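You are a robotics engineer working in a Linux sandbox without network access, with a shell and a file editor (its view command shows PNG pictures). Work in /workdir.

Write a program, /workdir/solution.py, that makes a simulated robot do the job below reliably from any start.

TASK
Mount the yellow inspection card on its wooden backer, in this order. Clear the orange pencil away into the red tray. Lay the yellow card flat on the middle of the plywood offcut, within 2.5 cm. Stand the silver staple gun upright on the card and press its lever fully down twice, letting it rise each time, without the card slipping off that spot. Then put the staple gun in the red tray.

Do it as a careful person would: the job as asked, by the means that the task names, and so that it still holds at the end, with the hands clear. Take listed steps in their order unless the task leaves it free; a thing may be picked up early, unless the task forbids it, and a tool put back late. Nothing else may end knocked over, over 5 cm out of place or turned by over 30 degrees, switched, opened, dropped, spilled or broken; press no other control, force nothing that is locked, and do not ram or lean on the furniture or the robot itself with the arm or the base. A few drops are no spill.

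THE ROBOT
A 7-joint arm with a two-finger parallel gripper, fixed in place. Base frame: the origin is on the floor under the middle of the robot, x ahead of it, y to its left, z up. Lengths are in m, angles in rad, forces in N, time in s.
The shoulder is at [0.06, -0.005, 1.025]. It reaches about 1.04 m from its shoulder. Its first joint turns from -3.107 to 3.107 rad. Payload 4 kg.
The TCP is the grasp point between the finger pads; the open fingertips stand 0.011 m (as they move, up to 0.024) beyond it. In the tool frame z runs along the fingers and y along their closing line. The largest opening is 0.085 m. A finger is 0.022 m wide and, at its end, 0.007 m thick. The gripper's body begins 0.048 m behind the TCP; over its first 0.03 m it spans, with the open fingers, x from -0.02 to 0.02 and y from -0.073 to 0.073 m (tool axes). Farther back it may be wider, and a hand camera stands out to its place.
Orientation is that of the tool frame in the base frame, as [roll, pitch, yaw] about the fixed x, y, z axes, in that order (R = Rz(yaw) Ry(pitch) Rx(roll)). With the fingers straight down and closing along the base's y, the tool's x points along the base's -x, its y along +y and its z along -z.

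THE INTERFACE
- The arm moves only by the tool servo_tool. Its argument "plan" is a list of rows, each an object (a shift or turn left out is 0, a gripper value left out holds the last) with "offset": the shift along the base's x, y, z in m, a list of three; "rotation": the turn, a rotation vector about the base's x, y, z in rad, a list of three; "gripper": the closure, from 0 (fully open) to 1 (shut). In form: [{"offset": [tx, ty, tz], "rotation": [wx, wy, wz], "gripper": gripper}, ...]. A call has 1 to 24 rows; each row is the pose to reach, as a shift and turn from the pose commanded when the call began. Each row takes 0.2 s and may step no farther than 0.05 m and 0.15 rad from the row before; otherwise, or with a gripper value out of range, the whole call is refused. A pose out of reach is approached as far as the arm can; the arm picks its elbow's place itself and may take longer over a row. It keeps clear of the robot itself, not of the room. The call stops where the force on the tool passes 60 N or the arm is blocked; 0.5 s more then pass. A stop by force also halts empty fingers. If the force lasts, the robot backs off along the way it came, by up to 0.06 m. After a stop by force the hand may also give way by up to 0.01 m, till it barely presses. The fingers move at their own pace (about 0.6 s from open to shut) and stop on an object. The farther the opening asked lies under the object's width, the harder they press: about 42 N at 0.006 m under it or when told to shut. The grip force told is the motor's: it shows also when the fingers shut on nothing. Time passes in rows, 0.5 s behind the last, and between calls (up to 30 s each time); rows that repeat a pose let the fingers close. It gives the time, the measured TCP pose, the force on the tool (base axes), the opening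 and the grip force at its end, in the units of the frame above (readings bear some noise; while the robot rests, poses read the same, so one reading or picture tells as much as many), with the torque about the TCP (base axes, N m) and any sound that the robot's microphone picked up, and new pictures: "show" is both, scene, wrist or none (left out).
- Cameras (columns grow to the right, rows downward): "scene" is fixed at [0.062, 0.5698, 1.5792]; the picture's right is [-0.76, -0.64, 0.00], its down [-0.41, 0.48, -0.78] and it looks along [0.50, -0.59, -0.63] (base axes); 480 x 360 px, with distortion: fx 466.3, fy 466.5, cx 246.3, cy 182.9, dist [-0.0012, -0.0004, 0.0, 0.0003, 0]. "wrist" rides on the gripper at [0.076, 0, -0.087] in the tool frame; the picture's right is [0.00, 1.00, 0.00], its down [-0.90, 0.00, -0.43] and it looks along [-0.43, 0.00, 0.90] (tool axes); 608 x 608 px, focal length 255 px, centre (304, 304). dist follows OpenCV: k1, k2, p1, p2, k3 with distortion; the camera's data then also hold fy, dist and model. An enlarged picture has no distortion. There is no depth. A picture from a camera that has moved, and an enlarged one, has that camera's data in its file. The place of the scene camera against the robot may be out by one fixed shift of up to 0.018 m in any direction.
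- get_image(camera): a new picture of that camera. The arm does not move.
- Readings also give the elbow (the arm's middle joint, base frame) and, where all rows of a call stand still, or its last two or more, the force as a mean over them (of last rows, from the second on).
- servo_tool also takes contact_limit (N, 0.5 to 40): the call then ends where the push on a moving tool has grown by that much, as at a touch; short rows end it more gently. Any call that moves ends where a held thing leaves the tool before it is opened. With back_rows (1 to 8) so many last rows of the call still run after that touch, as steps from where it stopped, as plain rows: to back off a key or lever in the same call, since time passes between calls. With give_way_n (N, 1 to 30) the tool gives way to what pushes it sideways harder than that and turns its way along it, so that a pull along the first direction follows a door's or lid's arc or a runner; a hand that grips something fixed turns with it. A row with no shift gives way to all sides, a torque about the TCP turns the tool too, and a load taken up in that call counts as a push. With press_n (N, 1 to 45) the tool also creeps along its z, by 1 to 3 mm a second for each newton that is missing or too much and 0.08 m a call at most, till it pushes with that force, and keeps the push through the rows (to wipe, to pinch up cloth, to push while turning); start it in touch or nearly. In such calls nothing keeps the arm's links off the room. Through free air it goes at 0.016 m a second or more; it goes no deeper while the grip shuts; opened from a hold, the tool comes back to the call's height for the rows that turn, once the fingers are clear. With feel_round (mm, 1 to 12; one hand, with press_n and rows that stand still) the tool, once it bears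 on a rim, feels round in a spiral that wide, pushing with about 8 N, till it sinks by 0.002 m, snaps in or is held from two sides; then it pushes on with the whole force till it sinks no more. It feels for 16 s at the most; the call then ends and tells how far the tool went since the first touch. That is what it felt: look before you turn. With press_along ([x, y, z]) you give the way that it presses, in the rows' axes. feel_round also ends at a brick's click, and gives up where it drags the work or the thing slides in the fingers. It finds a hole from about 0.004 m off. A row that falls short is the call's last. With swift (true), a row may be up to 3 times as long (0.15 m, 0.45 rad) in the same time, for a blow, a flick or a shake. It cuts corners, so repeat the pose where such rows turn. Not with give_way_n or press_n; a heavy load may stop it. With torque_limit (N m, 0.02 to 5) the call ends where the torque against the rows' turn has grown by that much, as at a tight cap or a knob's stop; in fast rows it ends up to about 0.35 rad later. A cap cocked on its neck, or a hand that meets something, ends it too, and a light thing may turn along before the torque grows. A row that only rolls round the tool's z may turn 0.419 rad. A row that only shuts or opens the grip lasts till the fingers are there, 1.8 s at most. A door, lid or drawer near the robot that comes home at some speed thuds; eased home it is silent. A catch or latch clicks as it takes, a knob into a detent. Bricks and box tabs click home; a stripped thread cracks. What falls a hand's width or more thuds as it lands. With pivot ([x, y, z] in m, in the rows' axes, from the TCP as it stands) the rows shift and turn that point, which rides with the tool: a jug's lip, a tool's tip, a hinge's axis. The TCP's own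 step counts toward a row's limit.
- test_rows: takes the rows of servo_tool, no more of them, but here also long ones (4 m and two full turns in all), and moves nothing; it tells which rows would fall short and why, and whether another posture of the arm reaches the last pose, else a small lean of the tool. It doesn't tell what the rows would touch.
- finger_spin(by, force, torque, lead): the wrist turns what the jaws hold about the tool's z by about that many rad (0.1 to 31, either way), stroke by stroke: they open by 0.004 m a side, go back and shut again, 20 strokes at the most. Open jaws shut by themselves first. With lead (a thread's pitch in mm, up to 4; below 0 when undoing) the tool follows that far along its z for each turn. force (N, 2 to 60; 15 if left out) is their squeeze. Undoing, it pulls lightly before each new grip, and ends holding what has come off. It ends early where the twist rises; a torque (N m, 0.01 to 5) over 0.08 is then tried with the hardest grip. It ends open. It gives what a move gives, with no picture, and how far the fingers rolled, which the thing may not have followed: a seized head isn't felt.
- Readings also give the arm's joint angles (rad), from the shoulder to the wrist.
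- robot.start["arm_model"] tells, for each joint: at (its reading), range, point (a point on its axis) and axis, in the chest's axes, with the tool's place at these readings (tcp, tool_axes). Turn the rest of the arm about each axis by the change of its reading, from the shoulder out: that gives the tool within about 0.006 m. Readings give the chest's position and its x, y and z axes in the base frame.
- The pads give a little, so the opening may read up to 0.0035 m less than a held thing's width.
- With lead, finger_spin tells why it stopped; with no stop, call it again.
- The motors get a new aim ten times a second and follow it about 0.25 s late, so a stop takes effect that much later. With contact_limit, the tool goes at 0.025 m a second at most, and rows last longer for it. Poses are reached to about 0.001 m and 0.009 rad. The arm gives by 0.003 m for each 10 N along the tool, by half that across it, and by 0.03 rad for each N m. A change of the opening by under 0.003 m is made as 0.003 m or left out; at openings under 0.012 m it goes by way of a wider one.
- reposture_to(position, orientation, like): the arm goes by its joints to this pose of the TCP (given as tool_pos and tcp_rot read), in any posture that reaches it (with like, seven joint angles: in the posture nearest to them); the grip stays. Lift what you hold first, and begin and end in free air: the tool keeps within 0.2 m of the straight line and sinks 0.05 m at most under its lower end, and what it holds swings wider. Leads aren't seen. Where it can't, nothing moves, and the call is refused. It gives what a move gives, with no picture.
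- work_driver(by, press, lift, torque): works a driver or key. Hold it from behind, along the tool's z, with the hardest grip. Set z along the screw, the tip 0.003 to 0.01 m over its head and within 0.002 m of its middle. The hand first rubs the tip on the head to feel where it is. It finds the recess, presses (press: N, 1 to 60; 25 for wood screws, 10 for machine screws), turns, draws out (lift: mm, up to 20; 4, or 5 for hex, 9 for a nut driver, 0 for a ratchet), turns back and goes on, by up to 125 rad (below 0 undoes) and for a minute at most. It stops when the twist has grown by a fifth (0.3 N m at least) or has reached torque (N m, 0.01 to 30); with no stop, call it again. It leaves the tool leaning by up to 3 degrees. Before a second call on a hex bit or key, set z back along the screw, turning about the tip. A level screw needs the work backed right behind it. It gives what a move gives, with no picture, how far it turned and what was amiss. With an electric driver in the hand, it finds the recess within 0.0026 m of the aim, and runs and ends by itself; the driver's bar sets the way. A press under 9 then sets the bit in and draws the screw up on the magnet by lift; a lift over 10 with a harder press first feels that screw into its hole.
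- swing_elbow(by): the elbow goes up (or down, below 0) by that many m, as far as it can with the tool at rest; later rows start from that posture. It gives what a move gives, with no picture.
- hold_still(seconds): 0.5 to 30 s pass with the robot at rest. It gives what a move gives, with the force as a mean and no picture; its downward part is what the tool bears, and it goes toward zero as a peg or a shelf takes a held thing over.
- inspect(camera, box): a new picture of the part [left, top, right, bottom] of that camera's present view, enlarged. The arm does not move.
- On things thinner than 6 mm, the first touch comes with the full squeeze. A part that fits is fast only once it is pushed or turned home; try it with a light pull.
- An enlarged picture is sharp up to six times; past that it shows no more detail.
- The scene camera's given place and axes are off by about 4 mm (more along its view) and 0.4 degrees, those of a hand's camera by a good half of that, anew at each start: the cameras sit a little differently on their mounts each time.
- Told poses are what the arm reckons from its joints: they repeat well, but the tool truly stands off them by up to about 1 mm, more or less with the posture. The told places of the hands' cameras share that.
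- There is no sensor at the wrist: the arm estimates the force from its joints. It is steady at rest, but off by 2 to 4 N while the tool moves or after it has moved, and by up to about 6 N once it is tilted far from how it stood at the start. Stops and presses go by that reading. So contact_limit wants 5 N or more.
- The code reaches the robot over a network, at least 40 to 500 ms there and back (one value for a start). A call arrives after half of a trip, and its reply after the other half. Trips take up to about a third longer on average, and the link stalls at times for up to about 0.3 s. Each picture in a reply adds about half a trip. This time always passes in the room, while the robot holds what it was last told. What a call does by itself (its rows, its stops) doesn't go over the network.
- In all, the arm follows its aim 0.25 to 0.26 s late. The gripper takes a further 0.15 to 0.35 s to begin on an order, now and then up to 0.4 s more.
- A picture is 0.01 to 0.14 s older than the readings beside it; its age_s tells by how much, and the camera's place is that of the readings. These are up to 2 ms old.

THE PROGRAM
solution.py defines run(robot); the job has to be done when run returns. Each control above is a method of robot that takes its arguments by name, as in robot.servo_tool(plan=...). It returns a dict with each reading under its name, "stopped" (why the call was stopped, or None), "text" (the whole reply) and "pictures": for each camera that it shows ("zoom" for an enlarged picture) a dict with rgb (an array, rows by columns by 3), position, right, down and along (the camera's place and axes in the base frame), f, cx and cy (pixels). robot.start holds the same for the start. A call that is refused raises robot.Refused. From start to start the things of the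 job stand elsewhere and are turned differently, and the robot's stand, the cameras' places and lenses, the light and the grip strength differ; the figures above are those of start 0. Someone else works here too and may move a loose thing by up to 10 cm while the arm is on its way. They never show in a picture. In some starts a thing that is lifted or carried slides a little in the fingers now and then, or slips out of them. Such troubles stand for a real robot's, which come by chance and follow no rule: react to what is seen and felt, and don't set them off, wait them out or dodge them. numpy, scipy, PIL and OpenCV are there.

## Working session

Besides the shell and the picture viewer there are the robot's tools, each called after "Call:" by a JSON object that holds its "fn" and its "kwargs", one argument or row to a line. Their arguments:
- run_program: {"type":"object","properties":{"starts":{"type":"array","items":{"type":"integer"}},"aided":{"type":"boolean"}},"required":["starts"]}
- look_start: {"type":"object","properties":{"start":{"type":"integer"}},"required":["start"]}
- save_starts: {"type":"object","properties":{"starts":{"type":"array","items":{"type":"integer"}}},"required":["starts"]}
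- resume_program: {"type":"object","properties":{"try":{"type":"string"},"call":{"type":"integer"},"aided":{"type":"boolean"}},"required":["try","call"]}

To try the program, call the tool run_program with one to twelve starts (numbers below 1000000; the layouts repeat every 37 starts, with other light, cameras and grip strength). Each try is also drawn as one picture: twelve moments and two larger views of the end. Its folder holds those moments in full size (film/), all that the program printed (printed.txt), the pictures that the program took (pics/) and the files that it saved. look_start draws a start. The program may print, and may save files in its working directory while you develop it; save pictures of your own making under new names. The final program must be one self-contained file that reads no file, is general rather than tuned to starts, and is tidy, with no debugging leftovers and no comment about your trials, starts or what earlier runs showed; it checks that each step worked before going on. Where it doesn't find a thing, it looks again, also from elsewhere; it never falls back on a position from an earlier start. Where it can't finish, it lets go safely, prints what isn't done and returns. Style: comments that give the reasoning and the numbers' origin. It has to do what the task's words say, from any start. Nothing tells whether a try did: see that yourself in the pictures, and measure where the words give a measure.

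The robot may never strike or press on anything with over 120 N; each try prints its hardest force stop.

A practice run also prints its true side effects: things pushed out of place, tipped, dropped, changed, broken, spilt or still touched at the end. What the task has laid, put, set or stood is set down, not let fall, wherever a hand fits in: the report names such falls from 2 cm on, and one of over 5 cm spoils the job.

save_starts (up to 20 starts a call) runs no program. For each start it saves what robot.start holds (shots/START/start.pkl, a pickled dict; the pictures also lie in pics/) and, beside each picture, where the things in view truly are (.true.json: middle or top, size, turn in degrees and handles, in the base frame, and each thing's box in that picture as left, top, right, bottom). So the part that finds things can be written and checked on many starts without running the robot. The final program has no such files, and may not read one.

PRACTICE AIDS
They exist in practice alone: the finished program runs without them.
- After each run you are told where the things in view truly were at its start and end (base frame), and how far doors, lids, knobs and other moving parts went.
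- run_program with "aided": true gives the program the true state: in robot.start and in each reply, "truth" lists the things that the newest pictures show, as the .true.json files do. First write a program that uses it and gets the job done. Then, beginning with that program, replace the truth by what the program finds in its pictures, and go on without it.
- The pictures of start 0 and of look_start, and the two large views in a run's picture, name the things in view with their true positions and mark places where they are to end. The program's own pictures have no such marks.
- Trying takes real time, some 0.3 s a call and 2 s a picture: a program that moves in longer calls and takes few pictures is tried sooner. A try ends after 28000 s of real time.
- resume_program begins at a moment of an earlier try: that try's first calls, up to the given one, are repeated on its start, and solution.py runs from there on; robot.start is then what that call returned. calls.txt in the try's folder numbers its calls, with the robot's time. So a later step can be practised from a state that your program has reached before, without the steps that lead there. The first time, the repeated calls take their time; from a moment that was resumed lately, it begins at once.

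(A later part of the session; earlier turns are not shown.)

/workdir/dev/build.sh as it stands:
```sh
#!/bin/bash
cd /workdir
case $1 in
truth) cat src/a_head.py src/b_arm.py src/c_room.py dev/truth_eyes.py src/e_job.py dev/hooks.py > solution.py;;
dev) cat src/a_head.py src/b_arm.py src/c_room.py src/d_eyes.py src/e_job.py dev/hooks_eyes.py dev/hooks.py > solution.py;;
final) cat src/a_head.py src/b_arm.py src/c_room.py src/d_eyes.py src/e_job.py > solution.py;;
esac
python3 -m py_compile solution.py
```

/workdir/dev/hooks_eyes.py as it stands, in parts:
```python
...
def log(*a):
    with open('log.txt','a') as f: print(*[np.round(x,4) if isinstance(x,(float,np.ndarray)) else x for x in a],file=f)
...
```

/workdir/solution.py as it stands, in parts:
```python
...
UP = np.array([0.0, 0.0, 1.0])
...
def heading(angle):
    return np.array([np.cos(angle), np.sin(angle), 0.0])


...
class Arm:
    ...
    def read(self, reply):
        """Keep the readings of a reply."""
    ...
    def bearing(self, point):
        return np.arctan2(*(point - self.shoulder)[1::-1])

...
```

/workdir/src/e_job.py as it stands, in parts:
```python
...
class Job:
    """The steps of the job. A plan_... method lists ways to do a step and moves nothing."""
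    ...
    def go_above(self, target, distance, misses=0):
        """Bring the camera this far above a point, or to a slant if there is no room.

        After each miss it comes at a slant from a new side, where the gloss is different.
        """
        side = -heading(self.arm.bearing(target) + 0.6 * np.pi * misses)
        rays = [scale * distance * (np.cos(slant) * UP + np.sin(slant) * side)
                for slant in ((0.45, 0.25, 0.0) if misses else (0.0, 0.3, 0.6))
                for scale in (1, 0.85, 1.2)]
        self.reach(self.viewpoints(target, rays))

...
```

View /tmp/m.png

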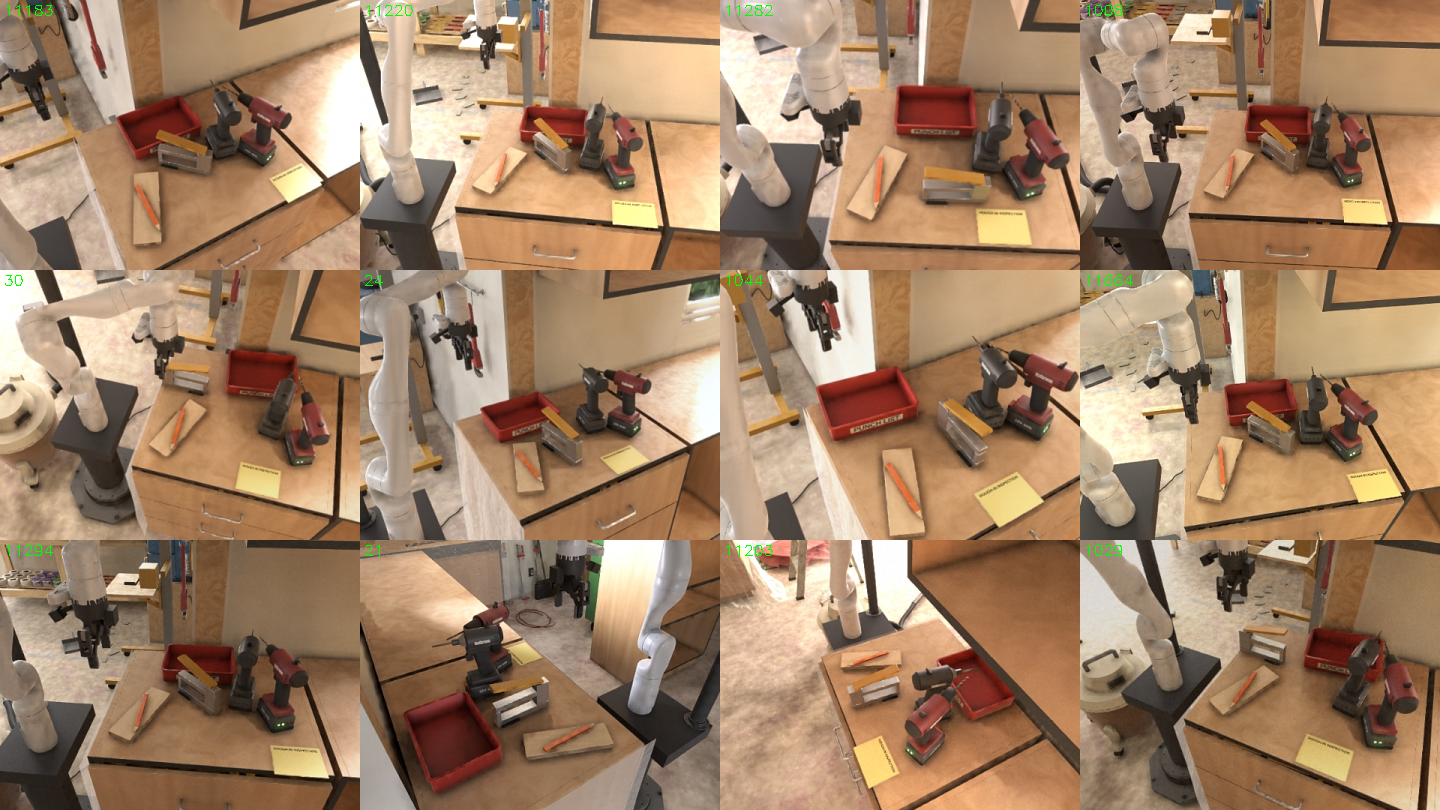

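```bash
cd /workdir && dev/build.sh dev && cat dev/summ3.py | head -40
```

```text
import sys,glob,re
for r in sorted(glob.glob(f'runs/{sys.argv[1]}_start*')):
    L=open(r+'/log.txt').read().split('\n'); out=[]
    ab=dict(move_pencil='P',check_edge='E',slide_card_to_edge='e',centre_card='c',move_card='C',stand_gun_on_card='G',stand_gun_aside='A',press_lever='l',put_gun_away='T')
    print(r,''.join(ab[l.split()[1]] for l in L if l.startswith('STEP')),'min gap',min([float(l.split('gap')[1].split()[0]) for l in L if l.startswith('route')]+[1]))
    sn=""; n=0
    for l in L:
        if l.startswith('snap'): sn=' '.join(l.split()[1:5])
        if '!!' in l or 'MISS' in l or 'NOTICED' in l or ('PRINT' in l and 'Done.' not in l) or (l.startswith('t ') and 'changed by as much' not in l and 'None' not in l and not re.search(r"w [\d.]+ +\['heard[^']*'\]$",l)) or 'reposture False' in l:
            if 'carry' in sn and 'card MISS' in l or re.search(r'card ok.*moved (1\d|2[0-2]) !!',l): continue
            n+=1
            if n<12: print('   ',sn,'|',l.strip()[:170])
```

Call:
{"fn": "run_program", "kwargs": {
  "starts": [9256,11183,11220,379,11282]
}}

```text
start 9256: the program ran to its end; ended at 412 s after 212 calls; force stops 0; side effects: none; picture: runs/049_start9256/film.png
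truly, at the start (base frame, m): carpenter pencil middle [0.42, -0.081, 0.902], turned -90.0 degrees; punch list tray top [0.653, 0.217, 0.884], turned -6.0 degrees; inspection placard middle [0.705, -0.185, 0.881], turned 0.0 degrees; plywood offcut middle [0.42, -0.069, 0.889], turned -112.0 degrees; staple gun middle [0.59, -0.02, 0.93], turned -90.0 degrees; staple gun lever middle [0.59, -0.01, 1.003], turned to -0.0 degrees (shut 0.0, open 17.0); impact driver direction switch middle [0.744, -0.001, 1.126], turned to 0.0 degrees (shut 0.0, open 50.0); impact driver middle [0.748, 0.02, 1.028], turned 80.0 degrees; impact driver chuck middle [0.759, 0.084, 1.088], turned to -0.0 degrees (shut 0.0, open 360.0); impact driver trigger middle [0.756, 0.066, 1.029], slid to -0.0 (shut 0.0, open 0.008); punch list tray middle [0.653, 0.217, 0.91], turned -6.0 degrees
truly, at the end (base frame, m): carpenter pencil middle [0.661, 0.188, 0.888], turned -5.0 degrees; inspection placard middle [0.421, -0.069, 0.899], turned 46.0 degrees; plywood offcut middle [0.422, -0.069, 0.889], turned -113.0 degrees; staple gun middle [0.652, 0.227, 0.934], turned -5.0 degrees; impact driver direction switch middle [0.744, -0.001, 1.126], turned to 0.0 degrees (shut 0.0, open 50.0); impact driver middle [0.748, 0.02, 1.028], turned 80.0 degrees; impact driver trigger middle [0.756, 0.066, 1.029], slid to -0.0 (shut 0.0, open 0.008); impact driver chuck middle [0.759, 0.084, 1.088], turned to -0.0 degrees (shut 0.0, open 360.0)
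truly, parts that move: staple gun lever turns from 0 (shut) to 17 (open) degrees: -0 at the start, -0 to 17 on the way, -0 at the end; impact driver direction switch turns from 0 (shut) to 50 (open) degrees: 0 at the start, 0 to 0 on the way, 0 at the end; impact driver chuck turns from 0 (shut) to 360 (open) degrees: -0 at the start, -0 to -0 on the way, -0 at the end; impact driver trigger slides from 0 (shut) to 8 (open) mm: -0 at the start, -0 to -0 on the way, -0 at the end; cordless drill chuck turns from 0 (shut) to 360 (open) degrees: 0 at the start, 0 to 0 on the way, 0 at the end; cordless drill direction switch turns from 0 (shut) to 50 (open) degrees: -0 at the start, -0 to -0 on the way, -0 at the end; cordless drill trigger slides from 0 (shut) to 8 (open) mm: -0 at the start, -0 to -0 on the way, -0 at the end; battery pack release button turns from 0 (shut) to 14 (open) degrees: -0 at the start, -0 to -0 on the way, -0 at the end
Done.

start 11183: the program ran to its end; ended at 460 s after 216 calls; force stops 0; side effects: none; picture: runs/049_start11183/film.png
truly, at the start (base frame, m): carpenter pencil middle [0.42, 0.019, 0.902], turned -90.0 degrees; punch list tray top [0.59, 0.3, 0.884], turned 0.0 degrees; inspection placard middle [0.891, -0.112, 0.881], turned 0.0 degrees; plywood offcut middle [0.42, 0.031, 0.889], turned -112.0 degrees; staple gun middle [0.599, 0.117, 0.93], turned -44.0 degrees; staple gun lever middle [0.592, 0.124, 1.003], turned to -0.0 degrees (shut 0.0, open 17.0); punch list tray middle [0.59, 0.3, 0.91], turned 0.0 degrees
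truly, at the end (base frame, m): carpenter pencil middle [0.603, 0.328, 0.888], turned 0.0 degrees; punch list tray top [0.59, 0.3, 0.884], turned 0.0 degrees; inspection placard middle [0.422, 0.031, 0.899], turned 60.0 degrees; plywood offcut middle [0.422, 0.031, 0.889], turned -112.0 degrees; staple gun middle [0.591, 0.269, 0.934], turned 0.0 degrees; staple gun lever middle [0.581, 0.269, 1.007], turned to -0.0 degrees (shut 0.0, open 17.0); impact driver direction switch middle [0.744, 0.099, 1.126], turned to 0.0 degrees (shut 0.0, open 50.0); punch list tray middle [0.59, 0.3, 0.91], turned 0.0 degrees; impact driver middle [0.748, 0.12, 1.028], turned 80.0 degrees; impact driver chuck middle [0.759, 0.184, 1.088], turned to -0.0 degrees (shut 0.0, open 360.0); battery pack middle [0.75, 0.133, 0.909], turned 80.0 degrees
truly, parts that move: staple gun lever turns from 0 (shut) to 17 (open) degrees: -0 at the start, -0 to 17 on the way, -0 at the end; impact driver direction switch turns from 0 (shut) to 50 (open) degrees: 0 at the start, 0 to 0 on the way, 0 at the end; impact driver chuck turns from 0 (shut) to 360 (open) degrees: -0 at the start, -0 to -0 on the way, -0 at the end; impact driver trigger slides from 0 (shut) to 8 (open) mm: -0 at the start, -0 to -0 on the way, -0 at the end; cordless drill direction switch turns from 0 (shut) to 50 (open) degrees: -0 at the start, -0 to -0 on the way, -0 at the end; cordless drill chuck turns from 0 (shut) to 360 (open) degrees: 0 at the start, 0 to 0 on the way, 0 at the end; cordless drill trigger slides from 0 (shut) to 8 (open) mm: -0 at the start, -0 to -0 on the way, -0 at the end; battery pack release button turns from 0 (shut) to 14 (open) degrees: -0 at the start, -0 to -0 on the way, -0 at the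 end
Done.

start 11220: the program ran to its end; ended at 480 s after 215 calls; force stops 0; side effects: none; picture: runs/049_start11220/film.png
truly, at the start (base frame, m): carpenter pencil middle [0.42, 0.019, 0.902], turned -90.0 degrees; punch list tray top [0.59, 0.3, 0.884], turned 0.0 degrees; inspection placard middle [0.891, -0.112, 0.881], turned 0.0 degrees; plywood offcut middle [0.42, 0.031, 0.889], turned -112.0 degrees; staple gun middle [0.599, 0.117, 0.93], turned -44.0 degrees; staple gun lever middle [0.592, 0.124, 1.003], turned to -0.0 degrees (shut 0.0, open 17.0); punch list tray middle [0.59, 0.3, 0.91], turned 0.0 degrees; pipe wrench middle [0.495, 0.669, 1.095], turned -32.0 degrees
truly, at the end (base frame, m): carpenter pencil middle [0.603, 0.33, 0.888], turned 0.0 degrees; punch list tray top [0.59, 0.3, 0.884], turned 0.0 degrees; inspection placard middle [0.423, 0.03, 0.899], turned 68.0 degrees; plywood offcut middle [0.422, 0.031, 0.889], turned -113.0 degrees; staple gun middle [0.592, 0.281, 0.934], turned -180.0 degrees; staple gun lever middle [0.602, 0.281, 1.007], turned to -0.0 degrees (shut 0.0, open 17.0); impact driver direction switch middle [0.744, 0.099, 1.126], turned to 0.0 degrees (shut 0.0, open 50.0); impact driver middle [0.748, 0.12, 1.028], turned 80.0 degrees; punch list tray middle [0.59, 0.3, 0.91], turned 0.0 degrees; impact driver chuck middle [0.759, 0.184, 1.088], turned to -0.0 degrees (shut 0.0, open 360.0); battery pack middle [0.75, 0.133, 0.909], turned 80.0 degrees
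truly, parts that move: staple gun lever turns from 0 (shut) to 17 (open) degrees: -0 at the start, -0 to 17 on the way, -0 at the end; impact driver direction switch turns from 0 (shut) to 50 (open) degrees: 0 at the start, 0 to 0 on the way, 0 at the end; impact driver chuck turns from 0 (shut) to 360 (open) degrees: -0 at the start, -0 to -0 on the way, -0 at the end; impact driver trigger slides from 0 (shut) to 8 (open) mm: -0 at the start, -0 to -0 on the way, -0 at the end; cordless drill direction switch turns from 0 (shut) to 50 (open) degrees: -0 at the start, -0 to -0 on the way, -0 at the end; cordless drill chuck turns from 0 (shut) to 360 (open) degrees: 0 at the start, 0 to 0 on the way, 0 at the end; battery pack release button turns from 0 (shut) to 14 (open) degrees: -0 at the start, -0 to -0 on the way, -0 at the end; cordless drill trigger slides from 0 (shut) to 8 (open) mm: -0 at the start, -0 to -0 on the way, -0 at the end
Done.

start 379: the program ran to its end; ended at 478 s after 216 calls; force stops 0; side effects: none; picture: runs/049_start379/film.png
truly, at the start (base frame, m): carpenter pencil middle [0.42, 0.019, 0.902], turned -90.0 degrees; punch list tray top [0.59, 0.3, 0.884], turned 0.0 degrees; inspection placard middle [0.891, -0.112, 0.881], turned 0.0 degrees; plywood offcut middle [0.42, 0.031, 0.889], turned -112.0 degrees; staple gun middle [0.599, 0.117, 0.93], turned -44.0 degrees; staple gun lever middle [0.592, 0.124, 1.003], turned to -0.0 degrees (shut 0.0, open 17.0)
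truly, at the end (base frame, m): carpenter pencil middle [0.58, 0.33, 0.888], turned -180.0 degrees; punch list tray top [0.59, 0.3, 0.884], turned 0.0 degrees; inspection placard middle [0.42, 0.03, 0.899], turned 68.0 degrees; plywood offcut middle [0.422, 0.031, 0.889], turned -112.0 degrees; staple gun middle [0.591, 0.28, 0.934], turned -180.0 degrees; staple gun lever middle [0.601, 0.28, 1.007], turned to -0.0 degrees (shut 0.0, open 17.0); impact driver direction switch middle [0.744, 0.099, 1.126], turned to 0.0 degrees (shut 0.0, open 50.0); impact driver middle [0.748, 0.12, 1.028], turned 80.0 degrees; punch list tray middle [0.59, 0.3, 0.91], turned 0.0 degrees
truly, parts that move: staple gun lever turns from 0 (shut) to 17 (open) degrees: -0 at the start, -0 to 17 on the way, -0 at the end; impact driver direction switch turns from 0 (shut) to 50 (open) degrees: 0 at the start, 0 to 0 on the way, 0 at the end; impact driver chuck turns from 0 (shut) to 360 (open) degrees: -0 at the start, -0 to -0 on the way, -0 at the end; impact driver trigger slides from 0 (shut) to 8 (open) mm: -0 at the start, -0 to -0 on the way, -0 at the end; cordless drill chuck turns from 0 (shut) to 360 (open) degrees: 0 at the start, 0 to 0 on the way, 0 at the end; cordless drill direction switch turns from 0 (shut) to 50 (open) degrees: -0 at the start, -0 to -0 on the way, -0 at the end; cordless drill trigger slides from 0 (shut) to 8 (open) mm: -0 at the start, -0 to -0 on the way, -0 at the end; battery pack release button turns from 0 (shut) to 14 (open) degrees: -0 at the start, -0 to -0 on the way, -0 at the end
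Done.

start 11282: the program ran to its end; ended at 453 s after 223 calls; force stops 0; side effects: none; picture: runs/049_start11282/film.png
truly, at the start (base frame, m): carpenter pencil middle [0.42, -0.031, 0.902], turned -90.0 degrees; punch list tray top [0.59, 0.25, 0.884], turned 0.0 degrees; inspection placard middle [0.773, -0.143, 0.881], turned 0.0 degrees; plywood offcut middle [0.42, -0.019, 0.889], turned -112.0 degrees; staple gun middle [0.641, -0.06, 0.93], turned 1.0 degrees; staple gun lever middle [0.631, -0.06, 1.003], turned to -0.0 degrees (shut 0.0, open 17.0); impact driver direction switch middle [0.744, 0.049, 1.126], turned to 0.0 degrees (shut 0.0, open 50.0); impact driver middle [0.748, 0.07, 1.028], turned 80.0 degrees
truly, at the end (base frame, m): punch list tray top [0.59, 0.25, 0.884], turned 0.0 degrees; inspection placard middle [0.425, -0.019, 0.899], turned 53.0 degrees; plywood offcut middle [0.422, -0.019, 0.889], turned -112.0 degrees; staple gun middle [0.591, 0.219, 0.934], turned 180.0 degrees; staple gun lever middle [0.601, 0.219, 1.007], turned to -0.0 degrees (shut 0.0, open 17.0); impact driver direction switch middle [0.744, 0.049, 1.126], turned to 0.0 degrees (shut 0.0, open 50.0); impact driver middle [0.748, 0.07, 1.028], turned 80.0 degrees; impact driver chuck middle [0.759, 0.134, 1.088], turned to -0.0 degrees (shut 0.0, open 360.0); punch list tray middle [0.59, 0.25, 0.91], turned 0.0 degrees; battery pack middle [0.75, 0.083, 0.909], turned 80.0 degrees
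truly, parts that move: staple gun lever turns from 0 (shut) to 17 (open) degrees: -0 at the start, -0 to 17 on the way, -0 at the end; impact driver direction switch turns from 0 (shut) to 50 (open) degrees: 0 at the start, 0 to 0 on the way, 0 at the end; impact driver chuck turns from 0 (shut) to 360 (open) degrees: -0 at the start, -0 to -0 on the way, -0 at the end; cordless drill chuck turns from 0 (shut) to 360 (open) degrees: 0 at the start, 0 to 0 on the way, 0 at the end; impact driver trigger slides from 0 (shut) to 8 (open) mm: -0 at the start, -0 to -0 on the way, -0 at the end; cordless drill direction switch turns from 0 (shut) to 50 (open) degrees: -0 at the start, -0 to -0 on the way, -0 at the end; cordless drill trigger slides from 0 (shut) to 8 (open) mm: -0 at the start, -0 to -0 on the way, -0 at the end; battery pack release button turns from 0 (shut) to 14 (open) degrees: -0 at the start, -0 to -0 on the way, -0 at the end
Done.
```

```bash
cd /workdir && python3 dev/summ3.py 049; for r in runs/049_*; do echo $r $(grep -o 'card ok.*share [0-9.]*' $r/log.txt | sed 's/.*share //' | tr '\n' ' '); done
```

```text
runs/049_start11183 PeCcGllT min gap 0.0185
    2 t 10.0 survey | reposture False [ 0.   -0.18  0.01  1.4  -0.    1.42  0.01] -> [ 0.   -0.18  0.01  1.4  -0.    1.42  0.01]
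runs/049_start11220 PeCcGllT min gap 0.0149
runs/049_start11282 PeCcGllT min gap 0.0178
runs/049_start379 PeCcGllT min gap 0.0157
runs/049_start9256 PeCcGllT min gap 0.0175
runs/049_start11183 0.96 0.95 0.95 0.76 0.95 0.95 0.94 0.95 0.95 0.93 0.93 0.93 0.93 0.95
runs/049_start11220 0.92 0.95 0.95 0.91 0.94 0.94 0.89 0.88 0.94 0.92 0.93 0.93 0.92 0.94
runs/049_start11282 0.79 0.95 0.95 0.90 0.94 0.95 0.94 0.94 0.93 0.76 0.89 0.90 0.89 0.91 0.93
runs/049_start379 0.93 0.95 0.94 0.83 0.95 0.95 0.95 0.95 0.95 0.93 0.93 0.93 0.93 0.95
runs/049_start9256 0.93 0.95 0.95 0.92 0.95 0.95 0.94 0.94 0.93 0.90 0.90 0.90 0.91 0.93
```

Call:
{"fn": "resume_program", "kwargs": {
  "try": "046_start9256",
  "call": 109
}}

```text
start 9256: the program ran to its end; ended at 535 s after 158 calls; force stops 0; side effects: none; picture: runs/050_start9256/film.png
truly, at the start (base frame, m): carpenter pencil middle [0.42, -0.081, 0.902], turned -90.0 degrees; punch list tray top [0.653, 0.217, 0.884], turned -6.0 degrees; inspection placard middle [0.705, -0.185, 0.881], turned 0.0 degrees; plywood offcut middle [0.42, -0.069, 0.889], turned -112.0 degrees; staple gun middle [0.59, -0.02, 0.93], turned -90.0 degrees; staple gun lever middle [0.59, -0.01, 1.003], turned to -0.0 degrees (shut 0.0, open 17.0); impact driver direction switch middle [0.744, -0.001, 1.126], turned to 0.0 degrees (shut 0.0, open 50.0); impact driver middle [0.748, 0.02, 1.028], turned 80.0 degrees; impact driver chuck middle [0.759, 0.084, 1.088], turned to -0.0 degrees (shut 0.0, open 360.0); impact driver trigger middle [0.756, 0.066, 1.029], slid to -0.0 (shut 0.0, open 0.008); punch list tray middle [0.653, 0.217, 0.91], turned -6.0 degrees
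truly, at the end (base frame, m): carpenter pencil middle [0.637, 0.187, 0.888], turned 174.0 degrees; punch list tray top [0.653, 0.217, 0.884], turned -6.0 degrees; inspection placard middle [0.42, -0.069, 0.899], turned 52.0 degrees; plywood offcut middle [0.421, -0.069, 0.889], turned -112.0 degrees; staple gun middle [0.652, 0.227, 0.934], turned -5.0 degrees; staple gun lever middle [0.642, 0.228, 1.007], turned to -0.0 degrees (shut 0.0, open 17.0); impact driver direction switch middle [0.744, -0.001, 1.126], turned to 0.0 degrees (shut 0.0, open 50.0); impact driver middle [0.748, 0.02, 1.028], turned 80.0 degrees; impact driver trigger middle [0.756, 0.066, 1.029], slid to -0.0 (shut 0.0, open 0.008); impact driver chuck middle [0.759, 0.084, 1.088], turned to -0.0 degrees (shut 0.0, open 360.0); punch list tray middle [0.653, 0.217, 0.91], turned -6.0 degrees; battery pack middle [0.75, 0.033, 0.909], turned 80.0 degrees
truly, parts that move: staple gun lever turns from 0 (shut) to 17 (open) degrees: -0 at the start, -0 to 17 on the way, -0 at the end; impact driver direction switch turns from 0 (shut) to 50 (open) degrees: 0 at the start, 0 to 0 on the way, 0 at the end; impact driver chuck turns from 0 (shut) to 360 (open) degrees: -0 at the start, -0 to -0 on the way, -0 at the end; impact driver trigger slides from 0 (shut) to 8 (open) mm: -0 at the start, -0 to -0 on the way, -0 at the end; cordless drill chuck turns from 0 (shut) to 360 (open) degrees: 0 at the start, 0 to 0 on the way, 0 at the end; cordless drill direction switch turns from 0 (shut) to 50 (open) degrees: -0 at the start, -0 to -0 on the way, -0 at the end; cordless drill trigger slides from 0 (shut) to 8 (open) mm: -0 at the start, -0 to -0 on the way, -0 at the end; battery pack release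 button turns from 0 (shut) to 14 (open) degrees: -0 at the start, -0 to -0 on the way, -0 at the end
Done.
```

```bash
cd /workdir && head -24 runs/049_start11183/log.txt | cut -c1-220; head -8 runs/049_start11183/calls.txt; grep -l "reposture False" runs/0*/log.txt; grep -n "reposture" dev/hooks.py; python3 dev/summ3.py 050; grep -o 'card ok.*share [0-9.]*' runs/050_start9256/log.txt | sed 's/.*share //' | tr '\n' ' '
```

```text
reposture True [0.98 0.07 0.01 1.35 0.   1.72 2.17] -> [ 0.58 -0.18 -0.01  1.4  -0.    1.42  0.01]
snap 1 t 7.0 survey () w 0.0853
reposture True [ 0.58 -0.18 -0.01  1.4  -0.    1.42  0.01] -> [ 0.   -0.18  0.01  1.4  -0.    1.42  0.01]
snap 2 t 10.0 survey () w 0.0853
reposture False [ 0.   -0.18  0.01  1.4  -0.    1.42  0.01] -> [ 0.   -0.18  0.01  1.4  -0.    1.42  0.01]
snap 3 t 10.0 survey () w 0.0853
   edge 3 0.05 shift 28 turn -2.3 [ 0.8913 -0.1491  0.8804]
   tray ok [0.5897 0.3001 0.8804] 0 share 0.83 n 274 doubt 1.0
   plywood ok [0.42   0.0319 0.8804] 68 share 0.93 n 264 doubt 1.0
   card ok [ 0.8899 -0.111   0.8804] -0 share 0.96 n 299 doubt 2.0 edge 38
   pencil ok [0.4203 0.0319 0.8984] 90 share 0.95 n 290 doubt 1.5
   gun ok [0.5981 0.1172 0.8804] 316 share 0.96 n 349 doubt 1.0
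search missing []
route [ 0.6242 -0.0934  1.1772] cost 0.0 gap 0.041 n 12 cpu 0.0
snap 4 t 22.1 survey () w 0.0853
route [ 0.5898 -0.0405  1.2563] cost 0.0 gap 0.0411 n 8 cpu 0.0
snap 5 t 26.5 survey () w 0.0853
route [0.5981 0.1122 1.2775] cost 0.0 gap 0.0301 n 12 cpu 0.0
snap 6 t 31.6 survey () w 0.0853
route [0.5314 0.2671 1.1863] cost 0.1409 gap 0.0547 n 12 cpu 0.0
snap 7 t 36.9 locate ('tray',) w 0.0853
   tray ok [0.5889 0.2999 0.8804] -0 share 0.94 n 107 doubt 0.9 moved 1
route [ 0.3655 -0.0065  1.1043] cost 0.0 gap 0.0849 n 20 cpu 0.0
snap 8 t 44.5 locate ('pencil',) w 0.0853
1 7.0 s reposture_to
2 7.3 s get_image
3 10.0 s reposture_to
4 10.2 s get_image
5 11.0 s get_image
6 22.1 s servo_tool
7 22.3 s get_image
8 26.5 s servo_tool
runs/010_start21/log.txt
runs/010_start28/log.txt
runs/010_start5/log.txt
runs/018_start200/log.txt
runs/020_start233/log.txt
runs/049_start11183/log.txt
20:_rep=Arm.reposture
22:    q=self.joints; r=_rep(self,pose); log('reposture',r,np.round(q,2),'->',np.round(self.joints,2)); return r
23:Arm.reposture=_rp
runs/050_start9256 CcGllT min gap 0.0174
0.90 0.95 0.94 0.94 0.94 0.93 0.90 0.90 0.89 0.91 0.94 
```

View /workdir/runs/049_start11183/film.png

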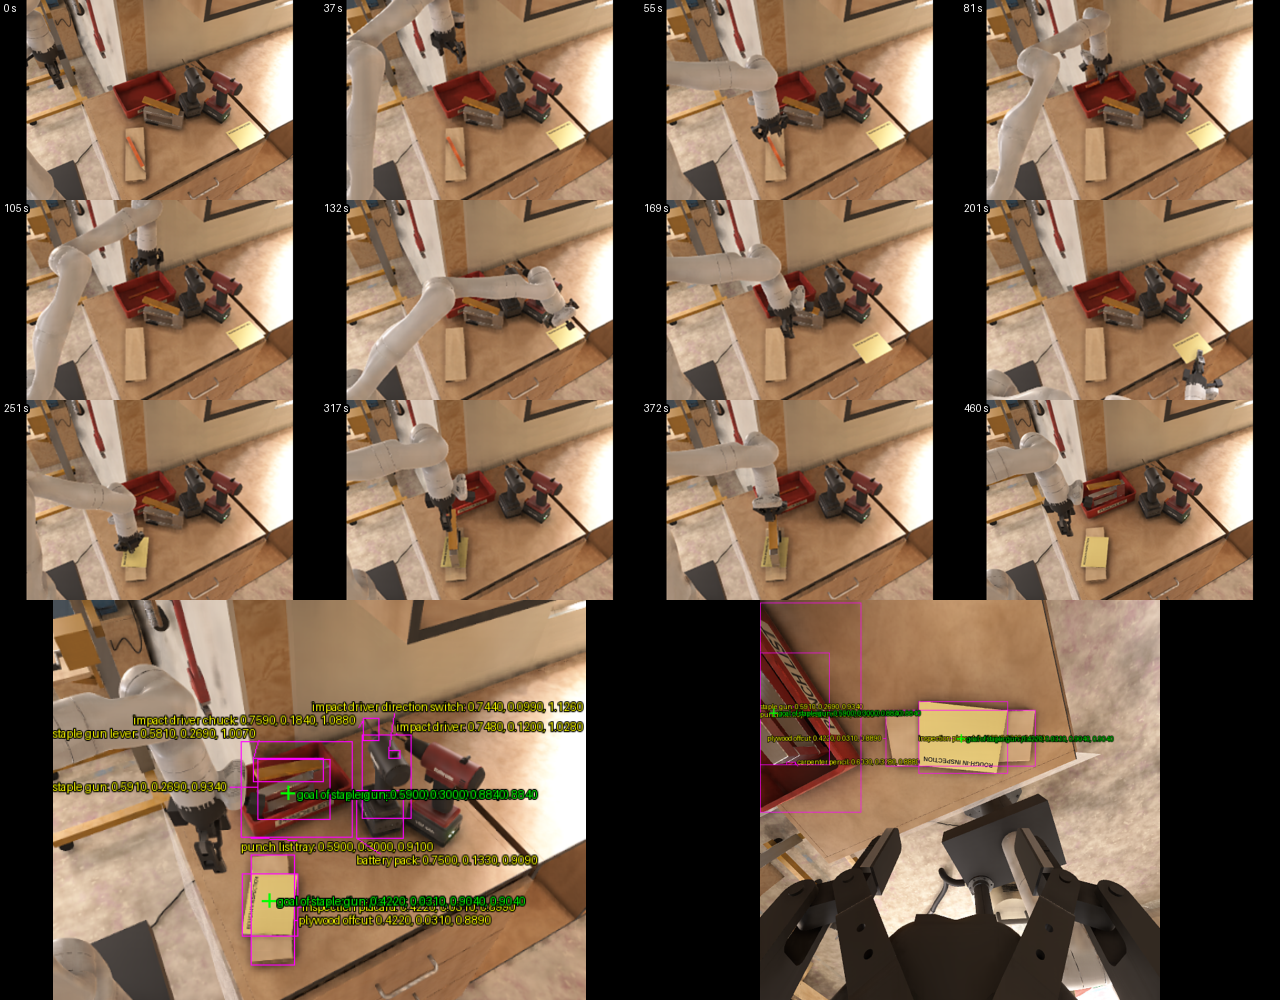

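```bash
cd /workdir && dev/build.sh dev && cat >> solution.py <<'EOF'

FAKED=Counter(); _jl=Job.look
def _missing(self,*names):
    r=_jl(self,*names)
    if names and sys._getframe(1).f_code.co_name=='locate' and FAKED[names[0]]<{'card':5,'tray':3}.get(names[0],1):
        FAKED[names[0]]+=1; log('FAKED miss',names[0],'really',r); return set()
    return r
Job.look=_missing
EOF
python3 -m py_compile solution.py && grep -n "def locate" -A24 src/e_job.py
```

```text
167:    def locate(self, name, *others):
168-        """Look at a thing from close above, and search for it if it is not there.
169-
170-        The other things are measured too, as far as that picture shows them.
171-        """
172-        misses = 0
173-        for _ in range(6):
174-            if self.located[0] is self.arm.pose and name in self.located[1]:
175-                return
176-            before = self.things[name]
177-            # From here it fills a third of the picture's width, and the fingers clear it.
178-            self.go_above(before.point, {"tray": 0.40, "gun": 0.36}.get(name, 0.30), misses)
179-            found = self.look(name, *others)
180-            if name not in found:
181-                misses += 1
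182-                if misses in (2, 4):
183-                    self.survey()
184-            elif flat_distance(before, self.things[name]) < 0.05:
185-                self.located = self.arm.pose, found
186-                return
187-        raise GiveUp(f"the {name} cannot be found")
188-
189-    def look_round(self, name):
190-        """Pictures from new sides show more of the air round a thing to be empty."""
191-        target = self.things[name].point + 0.1 * UP
```

Call:
{"fn": "run_program", "kwargs": {
  "starts": [11203,21]
}}

```text
start 11203: the program ran to its end; ended at 517 s after 274 calls; force stops 0; side effects: none; picture: runs/051_start11203/film.png
truly, at the start (base frame, m): carpenter pencil middle [0.42, -0.031, 0.902], turned -90.0 degrees; punch list tray top [0.712, 0.278, 0.884], turned -3.0 degrees; inspection placard middle [0.82, -0.162, 0.881], turned 0.0 degrees; plywood offcut middle [0.42, -0.019, 0.889], turned -112.0 degrees; staple gun middle [0.603, -0.073, 0.93], turned -95.0 degrees; staple gun lever middle [0.604, -0.063, 1.003], turned to -0.0 degrees (shut 0.0, open 17.0); pipe wrench middle [0.495, 0.619, 1.095], turned -32.0 degrees; impact driver chuck middle [0.759, 0.134, 1.088], turned to -0.0 degrees (shut 0.0, open 360.0)
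truly, at the end (base frame, m): carpenter pencil middle [0.724, 0.245, 0.888], turned -4.0 degrees; punch list tray top [0.712, 0.278, 0.884], turned -3.0 degrees; inspection placard middle [0.431, -0.023, 0.899], turned 53.0 degrees; plywood offcut middle [0.422, -0.019, 0.889], turned -112.0 degrees; staple gun middle [0.712, 0.286, 0.934], turned 177.0 degrees; staple gun lever middle [0.722, 0.286, 1.007], turned to -0.0 degrees (shut 0.0, open 17.0); impact driver direction switch middle [0.744, 0.049, 1.126], turned to 0.0 degrees (shut 0.0, open 50.0); impact driver middle [0.748, 0.07, 1.028], turned 80.0 degrees; impact driver chuck middle [0.759, 0.134, 1.088], turned to -0.0 degrees (shut 0.0, open 360.0); battery pack middle [0.75, 0.083, 0.909], turned 80.0 degrees
truly, parts that move: staple gun lever turns from 0 (shut) to 17 (open) degrees: -0 at the start, -0 to 17 on the way, -0 at the end; impact driver chuck turns from 0 (shut) to 360 (open) degrees: -0 at the start, -0 to -0 on the way, -0 at the end; impact driver direction switch turns from 0 (shut) to 50 (open) degrees: 0 at the start, 0 to 0 on the way, 0 at the end; impact driver trigger slides from 0 (shut) to 8 (open) mm: -0 at the start, -0 to -0 on the way, -0 at the end; cordless drill chuck turns from 0 (shut) to 360 (open) degrees: 0 at the start, 0 to 0 on the way, 0 at the end; cordless drill direction switch turns from 0 (shut) to 50 (open) degrees: -0 at the start, -0 to -0 on the way, -0 at the end; battery pack release button turns from 0 (shut) to 14 (open) degrees: -0 at the start, -0 to -0 on the way, -0 at the end; cordless drill trigger slides from 0 (shut) to 8 (open) mm: -0 at the start, -0 to -0 on the way, -0 at the end
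Setback: no room to look. Looking again.
Setback: no room to look. Looking again.
Setback: no room to look. Looking again.
Setback: no room to look. Looking again.
Setback: no room to look. Looking again.
Setback: no room to look. Looking again.
Setback: no room to look. Looking again.
Setback: no room to look. Looking again.
Done.

start 21: the program ran to its end; ended at 608 s after 289 calls; force stops 0; side effects: none; picture: runs/051_start21/film.png
truly, at the start (base frame, m): carpenter pencil middle [0.469, 0.08, 0.902], turned 180.0 degrees; punch list tray top [0.75, -0.09, 0.884], turned -90.0 degrees; inspection placard middle [0.361, -0.384, 0.881], turned -90.0 degrees; plywood offcut middle [0.481, 0.08, 0.889], turned 158.0 degrees; staple gun middle [0.53, -0.09, 0.93], turned 180.0 degrees; staple gun lever middle [0.54, -0.09, 1.003], turned to -0.0 degrees (shut 0.0, open 17.0); impact driver direction switch middle [0.549, -0.244, 1.126], turned to 0.0 degrees (shut 0.0, open 50.0); cordless drill direction switch middle [0.467, -0.36, 1.126], turned to -0.0 degrees (shut 0.0, open 50.0); impact driver middle [0.57, -0.248, 1.028], turned -10.0 degrees; cordless drill middle [0.488, -0.352, 1.028], turned 20.0 degrees; cordless drill chuck middle [0.571, -0.322, 1.088], turned to 0.0 degrees (shut 0.0, open 360.0); cordless drill trigger middle [0.531, -0.337, 1.029], slid to -0.0 (shut 0.0, open 0.008); impact driver chuck middle [0.634, -0.259, 1.088], turned to -0.0 degrees (shut 0.0, open 360.0); impact driver trigger middle [0.616, -0.256, 1.029], slid to -0.0 (shut 0.0, open 0.008); battery pack middle [0.583, -0.25, 0.909], turned -10.0 degrees; battery pack middle [0.499, -0.348, 0.909], turned 20.0 degrees
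truly, at the end (base frame, m): carpenter pencil middle [0.782, -0.077, 0.888], turned 90.0 degrees; punch list tray top [0.75, -0.09, 0.884], turned -90.0 degrees; inspection placard middle [0.48, 0.078, 0.899], turned -22.0 degrees; plywood offcut middle [0.482, 0.08, 0.889], turned 158.0 degrees; staple gun middle [0.73, -0.091, 0.934], turned 90.0 degrees; staple gun lever middle [0.73, -0.101, 1.007], turned to -0.0 degrees (shut 0.0, open 17.0); impact driver direction switch middle [0.549, -0.244, 1.126], turned to 0.0 degrees (shut 0.0, open 50.0); impact driver middle [0.57, -0.248, 1.028], turned -10.0 degrees; impact driver trigger middle [0.616, -0.256, 1.029], slid to -0.0 (shut 0.0, open 0.008); impact driver chuck middle [0.634, -0.259, 1.088], turned to -0.0 degrees (shut 0.0, open 360.0); battery pack middle [0.583, -0.25, 0.909], turned -10.0 degrees; cordless drill chuck middle [0.571, -0.322, 1.088], turned to 0.0 degrees (shut 0.0, open 360.0); cordless drill middle [0.488, -0.352, 1.028], turned 20.0 degrees; cordless drill direction switch middle [0.467, -0.36, 1.126], turned to -0.0 degrees (shut 0.0, open 50.0); punch list tray middle [0.75, -0.09, 0.91], turned -90.0 degrees; battery pack release button middle [0.642, -0.261, 0.921], turned to -0.0 degrees (shut 0.0, open 14.0)
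truly, parts that move: staple gun lever turns from 0 (shut) to 17 (open) degrees: -0 at the start, -0 to 17 on the way, -0 at the end; impact driver direction switch turns from 0 (shut) to 50 (open) degrees: 0 at the start, 0 to 0 on the way, 0 at the end; cordless drill direction switch turns from 0 (shut) to 50 (open) degrees: -0 at the start, -0 to -0 on the way, -0 at the end; cordless drill chuck turns from 0 (shut) to 360 (open) degrees: 0 at the start, 0 to 0 on the way, 0 at the end; cordless drill trigger slides from 0 (shut) to 8 (open) mm: -0 at the start, -0 to -0 on the way, -0 at the end; impact driver chuck turns from 0 (shut) to 360 (open) degrees: -0 at the start, -0 to -0 on the way, -0 at the end; impact driver trigger slides from 0 (shut) to 8 (open) mm: -0 at the start, -0 to -0 on the way, -0 at the end; battery pack release button turns from 0 (shut) to 14 (open) degrees: -0 at the start, -0 to -0 on the way, -0 at the end
Setback: no room to look. Looking again.
Done.
```

```bash
cd /workdir && python3 - <<'EOF'
p='src/e_job.py'; s=open(p).read()
def rep(a,b):
    global s
    assert s.count(a)==1,(s.count(a),a)
    s=s.replace(a,b)
rep('''        After each miss it comes at a slant from a new side, where the gloss is different.
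        """
        side = -heading(self.arm.bearing(target) + 0.6 * np.pi * misses)
        rays = [scale * distance * (np.cos(slant) * UP + np.sin(slant) * side)
                for slant in ((0.45, 0.25, 0.0) if misses else (0.0, 0.3, 0.6))
                for scale in (1, 0.85, 1.2)]
''','''        After a miss it rather comes from the left or the right, where the gloss is different.
        """
        inward = self.arm.bearing(target) + np.pi
        aside = [(0.45, inward + (-1) ** misses * turn) for turn in (2.4, 1.2, 0.6) if misses]
        rays = [scale * distance * (np.cos(slant) * UP + np.sin(slant) * heading(side))
                for slant, side in aside + [(slant, inward) for slant in (0.0, 0.3, 0.6)]
                for scale in (1, 0.85, 1.2)]
''')
rep('''        """Look at a thing from close above, and search for it if it is not there.
''','''        """Look at a thing from close above; if it is missed, from aside, then all over the bench.
''')
open(p,'w').write(s)
EOF
dev/build.sh dev && cat > dev/hooks_miss.py <<'EOF'

FAKED=Counter(); _jl=Job.look
def _missing(self,*names):
    r=_jl(self,*names)
    if names and sys._getframe(1).f_code.co_name=='locate' and FAKED[names[0]]<{'card':5,'tray':3}.get(names[0],1):
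        FAKED[names[0]]+=1; log('FAKED miss',names[0],'really',r); return set()
    return r
Job.look=_missing
EOF
cat dev/hooks_miss.py >> solution.py; python3 -m py_compile solution.py; awk 'length>100' src/*.py
```

```text
(no output)
```

Call:
{"fn": "run_program", "kwargs": {
  "starts": [11203,21]
}}

```text
start 11203: the program ran to its end; ended at 563 s after 287 calls; force stops 0; side effects: none; picture: runs/052_start11203/film.png
truly, at the start (base frame, m): carpenter pencil middle [0.42, -0.031, 0.902], turned -90.0 degrees; punch list tray top [0.712, 0.278, 0.884], turned -3.0 degrees; inspection placard middle [0.82, -0.162, 0.881], turned 0.0 degrees; plywood offcut middle [0.42, -0.019, 0.889], turned -112.0 degrees; staple gun middle [0.603, -0.073, 0.93], turned -95.0 degrees; staple gun lever middle [0.604, -0.063, 1.003], turned to -0.0 degrees (shut 0.0, open 17.0); pipe wrench middle [0.495, 0.619, 1.095], turned -32.0 degrees; impact driver chuck middle [0.759, 0.134, 1.088], turned to -0.0 degrees (shut 0.0, open 360.0)
truly, at the end (base frame, m): carpenter pencil middle [0.722, 0.25, 0.888], turned -3.0 degrees; punch list tray top [0.712, 0.278, 0.884], turned -3.0 degrees; inspection placard middle [0.423, -0.016, 0.899], turned 53.0 degrees; plywood offcut middle [0.422, -0.019, 0.889], turned -113.0 degrees; staple gun middle [0.725, 0.285, 0.934], turned 177.0 degrees; staple gun lever middle [0.735, 0.284, 1.007], turned to -0.0 degrees (shut 0.0, open 17.0); impact driver direction switch middle [0.744, 0.049, 1.126], turned to 0.0 degrees (shut 0.0, open 50.0); impact driver middle [0.748, 0.07, 1.028], turned 80.0 degrees; impact driver chuck middle [0.759, 0.134, 1.088], turned to -0.0 degrees (shut 0.0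, open 360.0); battery pack middle [0.75, 0.083, 0.909], turned 80.0 degrees
truly, parts that move: staple gun lever turns from 0 (shut) to 17 (open) degrees: -0 at the start, -0 to 17 on the way, -0 at the end; impact driver chuck turns from 0 (shut) to 360 (open) degrees: -0 at the start, -0 to -0 on the way, -0 at the end; impact driver direction switch turns from 0 (shut) to 50 (open) degrees: 0 at the start, 0 to 0 on the way, 0 at the end; impact driver trigger slides from 0 (shut) to 8 (open) mm: -0 at the start, -0 to -0 on the way, -0 at the end; cordless drill chuck turns from 0 (shut) to 360 (open) degrees: 0 at the start, 0 to 0 on the way, 0 at the end; cordless drill direction switch turns from 0 (shut) to 50 (open) degrees: -0 at the start, -0 to -0 on the way, -0 at the end; battery pack release button turns from 0 (shut) to 14 (open) degrees: -0 at the start, -0 to -0 on the way, -0 at the end; cordless drill trigger slides from 0 (shut) to 8 (open) mm: -0 at the start, -0 to -0 on the way, -0 at the end
Done.

start 21: the program ran to its end; ended at 604 s after 282 calls; force stops 0; side effects: none; picture: runs/052_start21/film.png
truly, at the start (base frame, m): carpenter pencil middle [0.469, 0.08, 0.902], turned 180.0 degrees; punch list tray top [0.75, -0.09, 0.884], turned -90.0 degrees; inspection placard middle [0.361, -0.384, 0.881], turned -90.0 degrees; plywood offcut middle [0.481, 0.08, 0.889], turned 158.0 degrees; staple gun middle [0.53, -0.09, 0.93], turned 180.0 degrees; staple gun lever middle [0.54, -0.09, 1.003], turned to -0.0 degrees (shut 0.0, open 17.0); impact driver direction switch middle [0.549, -0.244, 1.126], turned to 0.0 degrees (shut 0.0, open 50.0); cordless drill direction switch middle [0.467, -0.36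, 1.126], turned to -0.0 degrees (shut 0.0, open 50.0); impact driver middle [0.57, -0.248, 1.028], turned -10.0 degrees; cordless drill middle [0.488, -0.352, 1.028], turned 20.0 degrees; cordless drill chuck middle [0.571, -0.322, 1.088], turned to 0.0 degrees (shut 0.0, open 360.0); cordless drill trigger middle [0.531, -0.337, 1.029], slid to -0.0 (shut 0.0, open 0.008); impact driver chuck middle [0.634, -0.259, 1.088], turned to -0.0 degrees (shut 0.0, open 360.0); impact driver trigger middle [0.616, -0.256, 1.029], slid to -0.0 (shut 0.0, open 0.008); battery pack middle [0.583, -0.25, 0.909], turned -10.0 degrees; battery pack middle [0.499, -0.348, 0.909], turned 20.0 degrees
truly, at the end (base frame, m): carpenter pencil middle [0.784, -0.104, 0.888], turned -89.0 degrees; punch list tray top [0.75, -0.09, 0.884], turned -90.0 degrees; inspection placard middle [0.481, 0.077, 0.899], turned -22.0 degrees; plywood offcut middle [0.483, 0.081, 0.889], turned 158.0 degrees; staple gun middle [0.729, -0.09, 0.934], turned 90.0 degrees; staple gun lever middle [0.729, -0.1, 1.007], turned to -0.0 degrees (shut 0.0, open 17.0); impact driver direction switch middle [0.549, -0.244, 1.126], turned to 0.0 degrees (shut 0.0, open 50.0); impact driver middle [0.57, -0.248, 1.028], turned -10.0 degrees; impact driver trigger middle [0.616, -0.256, 1.029], slid to -0.0 (shut 0.0, open 0.008); impact driver chuck middle [0.634, -0.259, 1.088], turned to -0.0 degrees (shut 0.0, open 360.0); battery pack middle [0.583, -0.25, 0.909], turned -10.0 degrees; cordless drill chuck middle [0.571, -0.322, 1.088], turned to 0.0 degrees (shut 0.0, open 360.0); cordless drill middle [0.488, -0.352, 1.028], turned 20.0 degrees; cordless drill direction switch middle [0.467, -0.36,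 1.126], turned to -0.0 degrees (shut 0.0, open 50.0); punch list tray middle [0.75, -0.09, 0.91], turned -90.0 degrees; battery pack release button middle [0.642, -0.261, 0.921], turned to -0.0 degrees (shut 0.0, open 14.0)
truly, parts that move: staple gun lever turns from 0 (shut) to 17 (open) degrees: -0 at the start, -0 to 17 on the way, -0 at the end; impact driver direction switch turns from 0 (shut) to 50 (open) degrees: 0 at the start, 0 to 0 on the way, 0 at the end; cordless drill direction switch turns from 0 (shut) to 50 (open) degrees: -0 at the start, -0 to -0 on the way, -0 at the end; cordless drill chuck turns from 0 (shut) to 360 (open) degrees: 0 at the start, 0 to 0 on the way, 0 at the end; cordless drill trigger slides from 0 (shut) to 8 (open) mm: -0 at the start, -0 to -0 on the way, -0 at the end; impact driver chuck turns from 0 (shut) to 360 (open) degrees: -0 at the start, -0 to -0 on the way, -0 at the end; impact driver trigger slides from 0 (shut) to 8 (open) mm: -0 at the start, -0 to -0 on the way, -0 at the end; battery pack release button turns from 0 (shut) to 14 (open) degrees: -0 at the start, -0 to -0 on the way, -0 at the end
Done.
```

```bash
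cd /workdir && python3 dev/summ3.py 052 | cut -c1-200; grep -h FAKED runs/052_*/log.txt | tr '\n' ';'; dev/build.sh final && cp solution.py /tmp/final_053.py && awk 'length>100' solution.py | wc -l && grep -c -E "FAKED|def log|pickle" solution.py
```

```text
runs/052_start11203 PeCcGllT min gap 0.0074
    20 t 122.7 move_pencil/carry/_missing | tray MISS [0.7119 0.28   0.8805] 177 share 0.84 n 28 doubt 30.0
    46 t 355.2 locate/_missing | card ok [ 0.4269 -0.0148  0.8985] 53 share 0.92 n 104 doubt 0.9 moved 23 !! edge 188
runs/052_start21 PeCGllT min gap 0.0158
    26 t 192.9 locate/survey | t 209.3 [ 0.3102 -0.2321  1.163 ] F [ 0.4 -1.   1. ] w 0.0851  ['out of reach, approached as far as the arm can: row 1']
    34 t 246.1 locate/survey | t 259.9 [ 0.3362 -0.2102  1.2245] F [ 0.6  0.6 -0.3] w 0.0851  ['out of reach, approached as far as the arm can: row 1']
    34 t 246.1 locate/survey | t 262.8 [ 0.3086 -0.2327  1.1641] F [ 0.6 -0.2 -0.2] w 0.0851  ['out of reach, approached as far as the arm can: row 1']
    61 t 593.4 locate/_missing | pencil MISS [0.7165 0.0482 0.8807] 175 share 0.11 n 14 doubt 20.9
FAKED miss tray really {'tray'};FAKED miss tray really {'tray'};FAKED miss tray really {'tray'};FAKED miss pencil really {'pencil'};FAKED miss card really {'card'};FAKED miss card really {'card'};FAKED miss card really {'card'};FAKED miss card really {'card'};FAKED miss card really {'card'};FAKED miss plywood really {'plywood'};FAKED miss gun really {'gun'};FAKED miss tray really {'tray'};FAKED miss tray really {'tray'};FAKED miss tray really {'tray'};FAKED miss pencil really {'pencil'};FAKED miss card really {'card'};FAKED miss card really {'card'};FAKED miss card really {'card'};FAKED miss card really {'card'};FAKED miss card really {'card'};FAKED miss plywood really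 {'plywood'};FAKED miss gun really {'gun'};0
0
```

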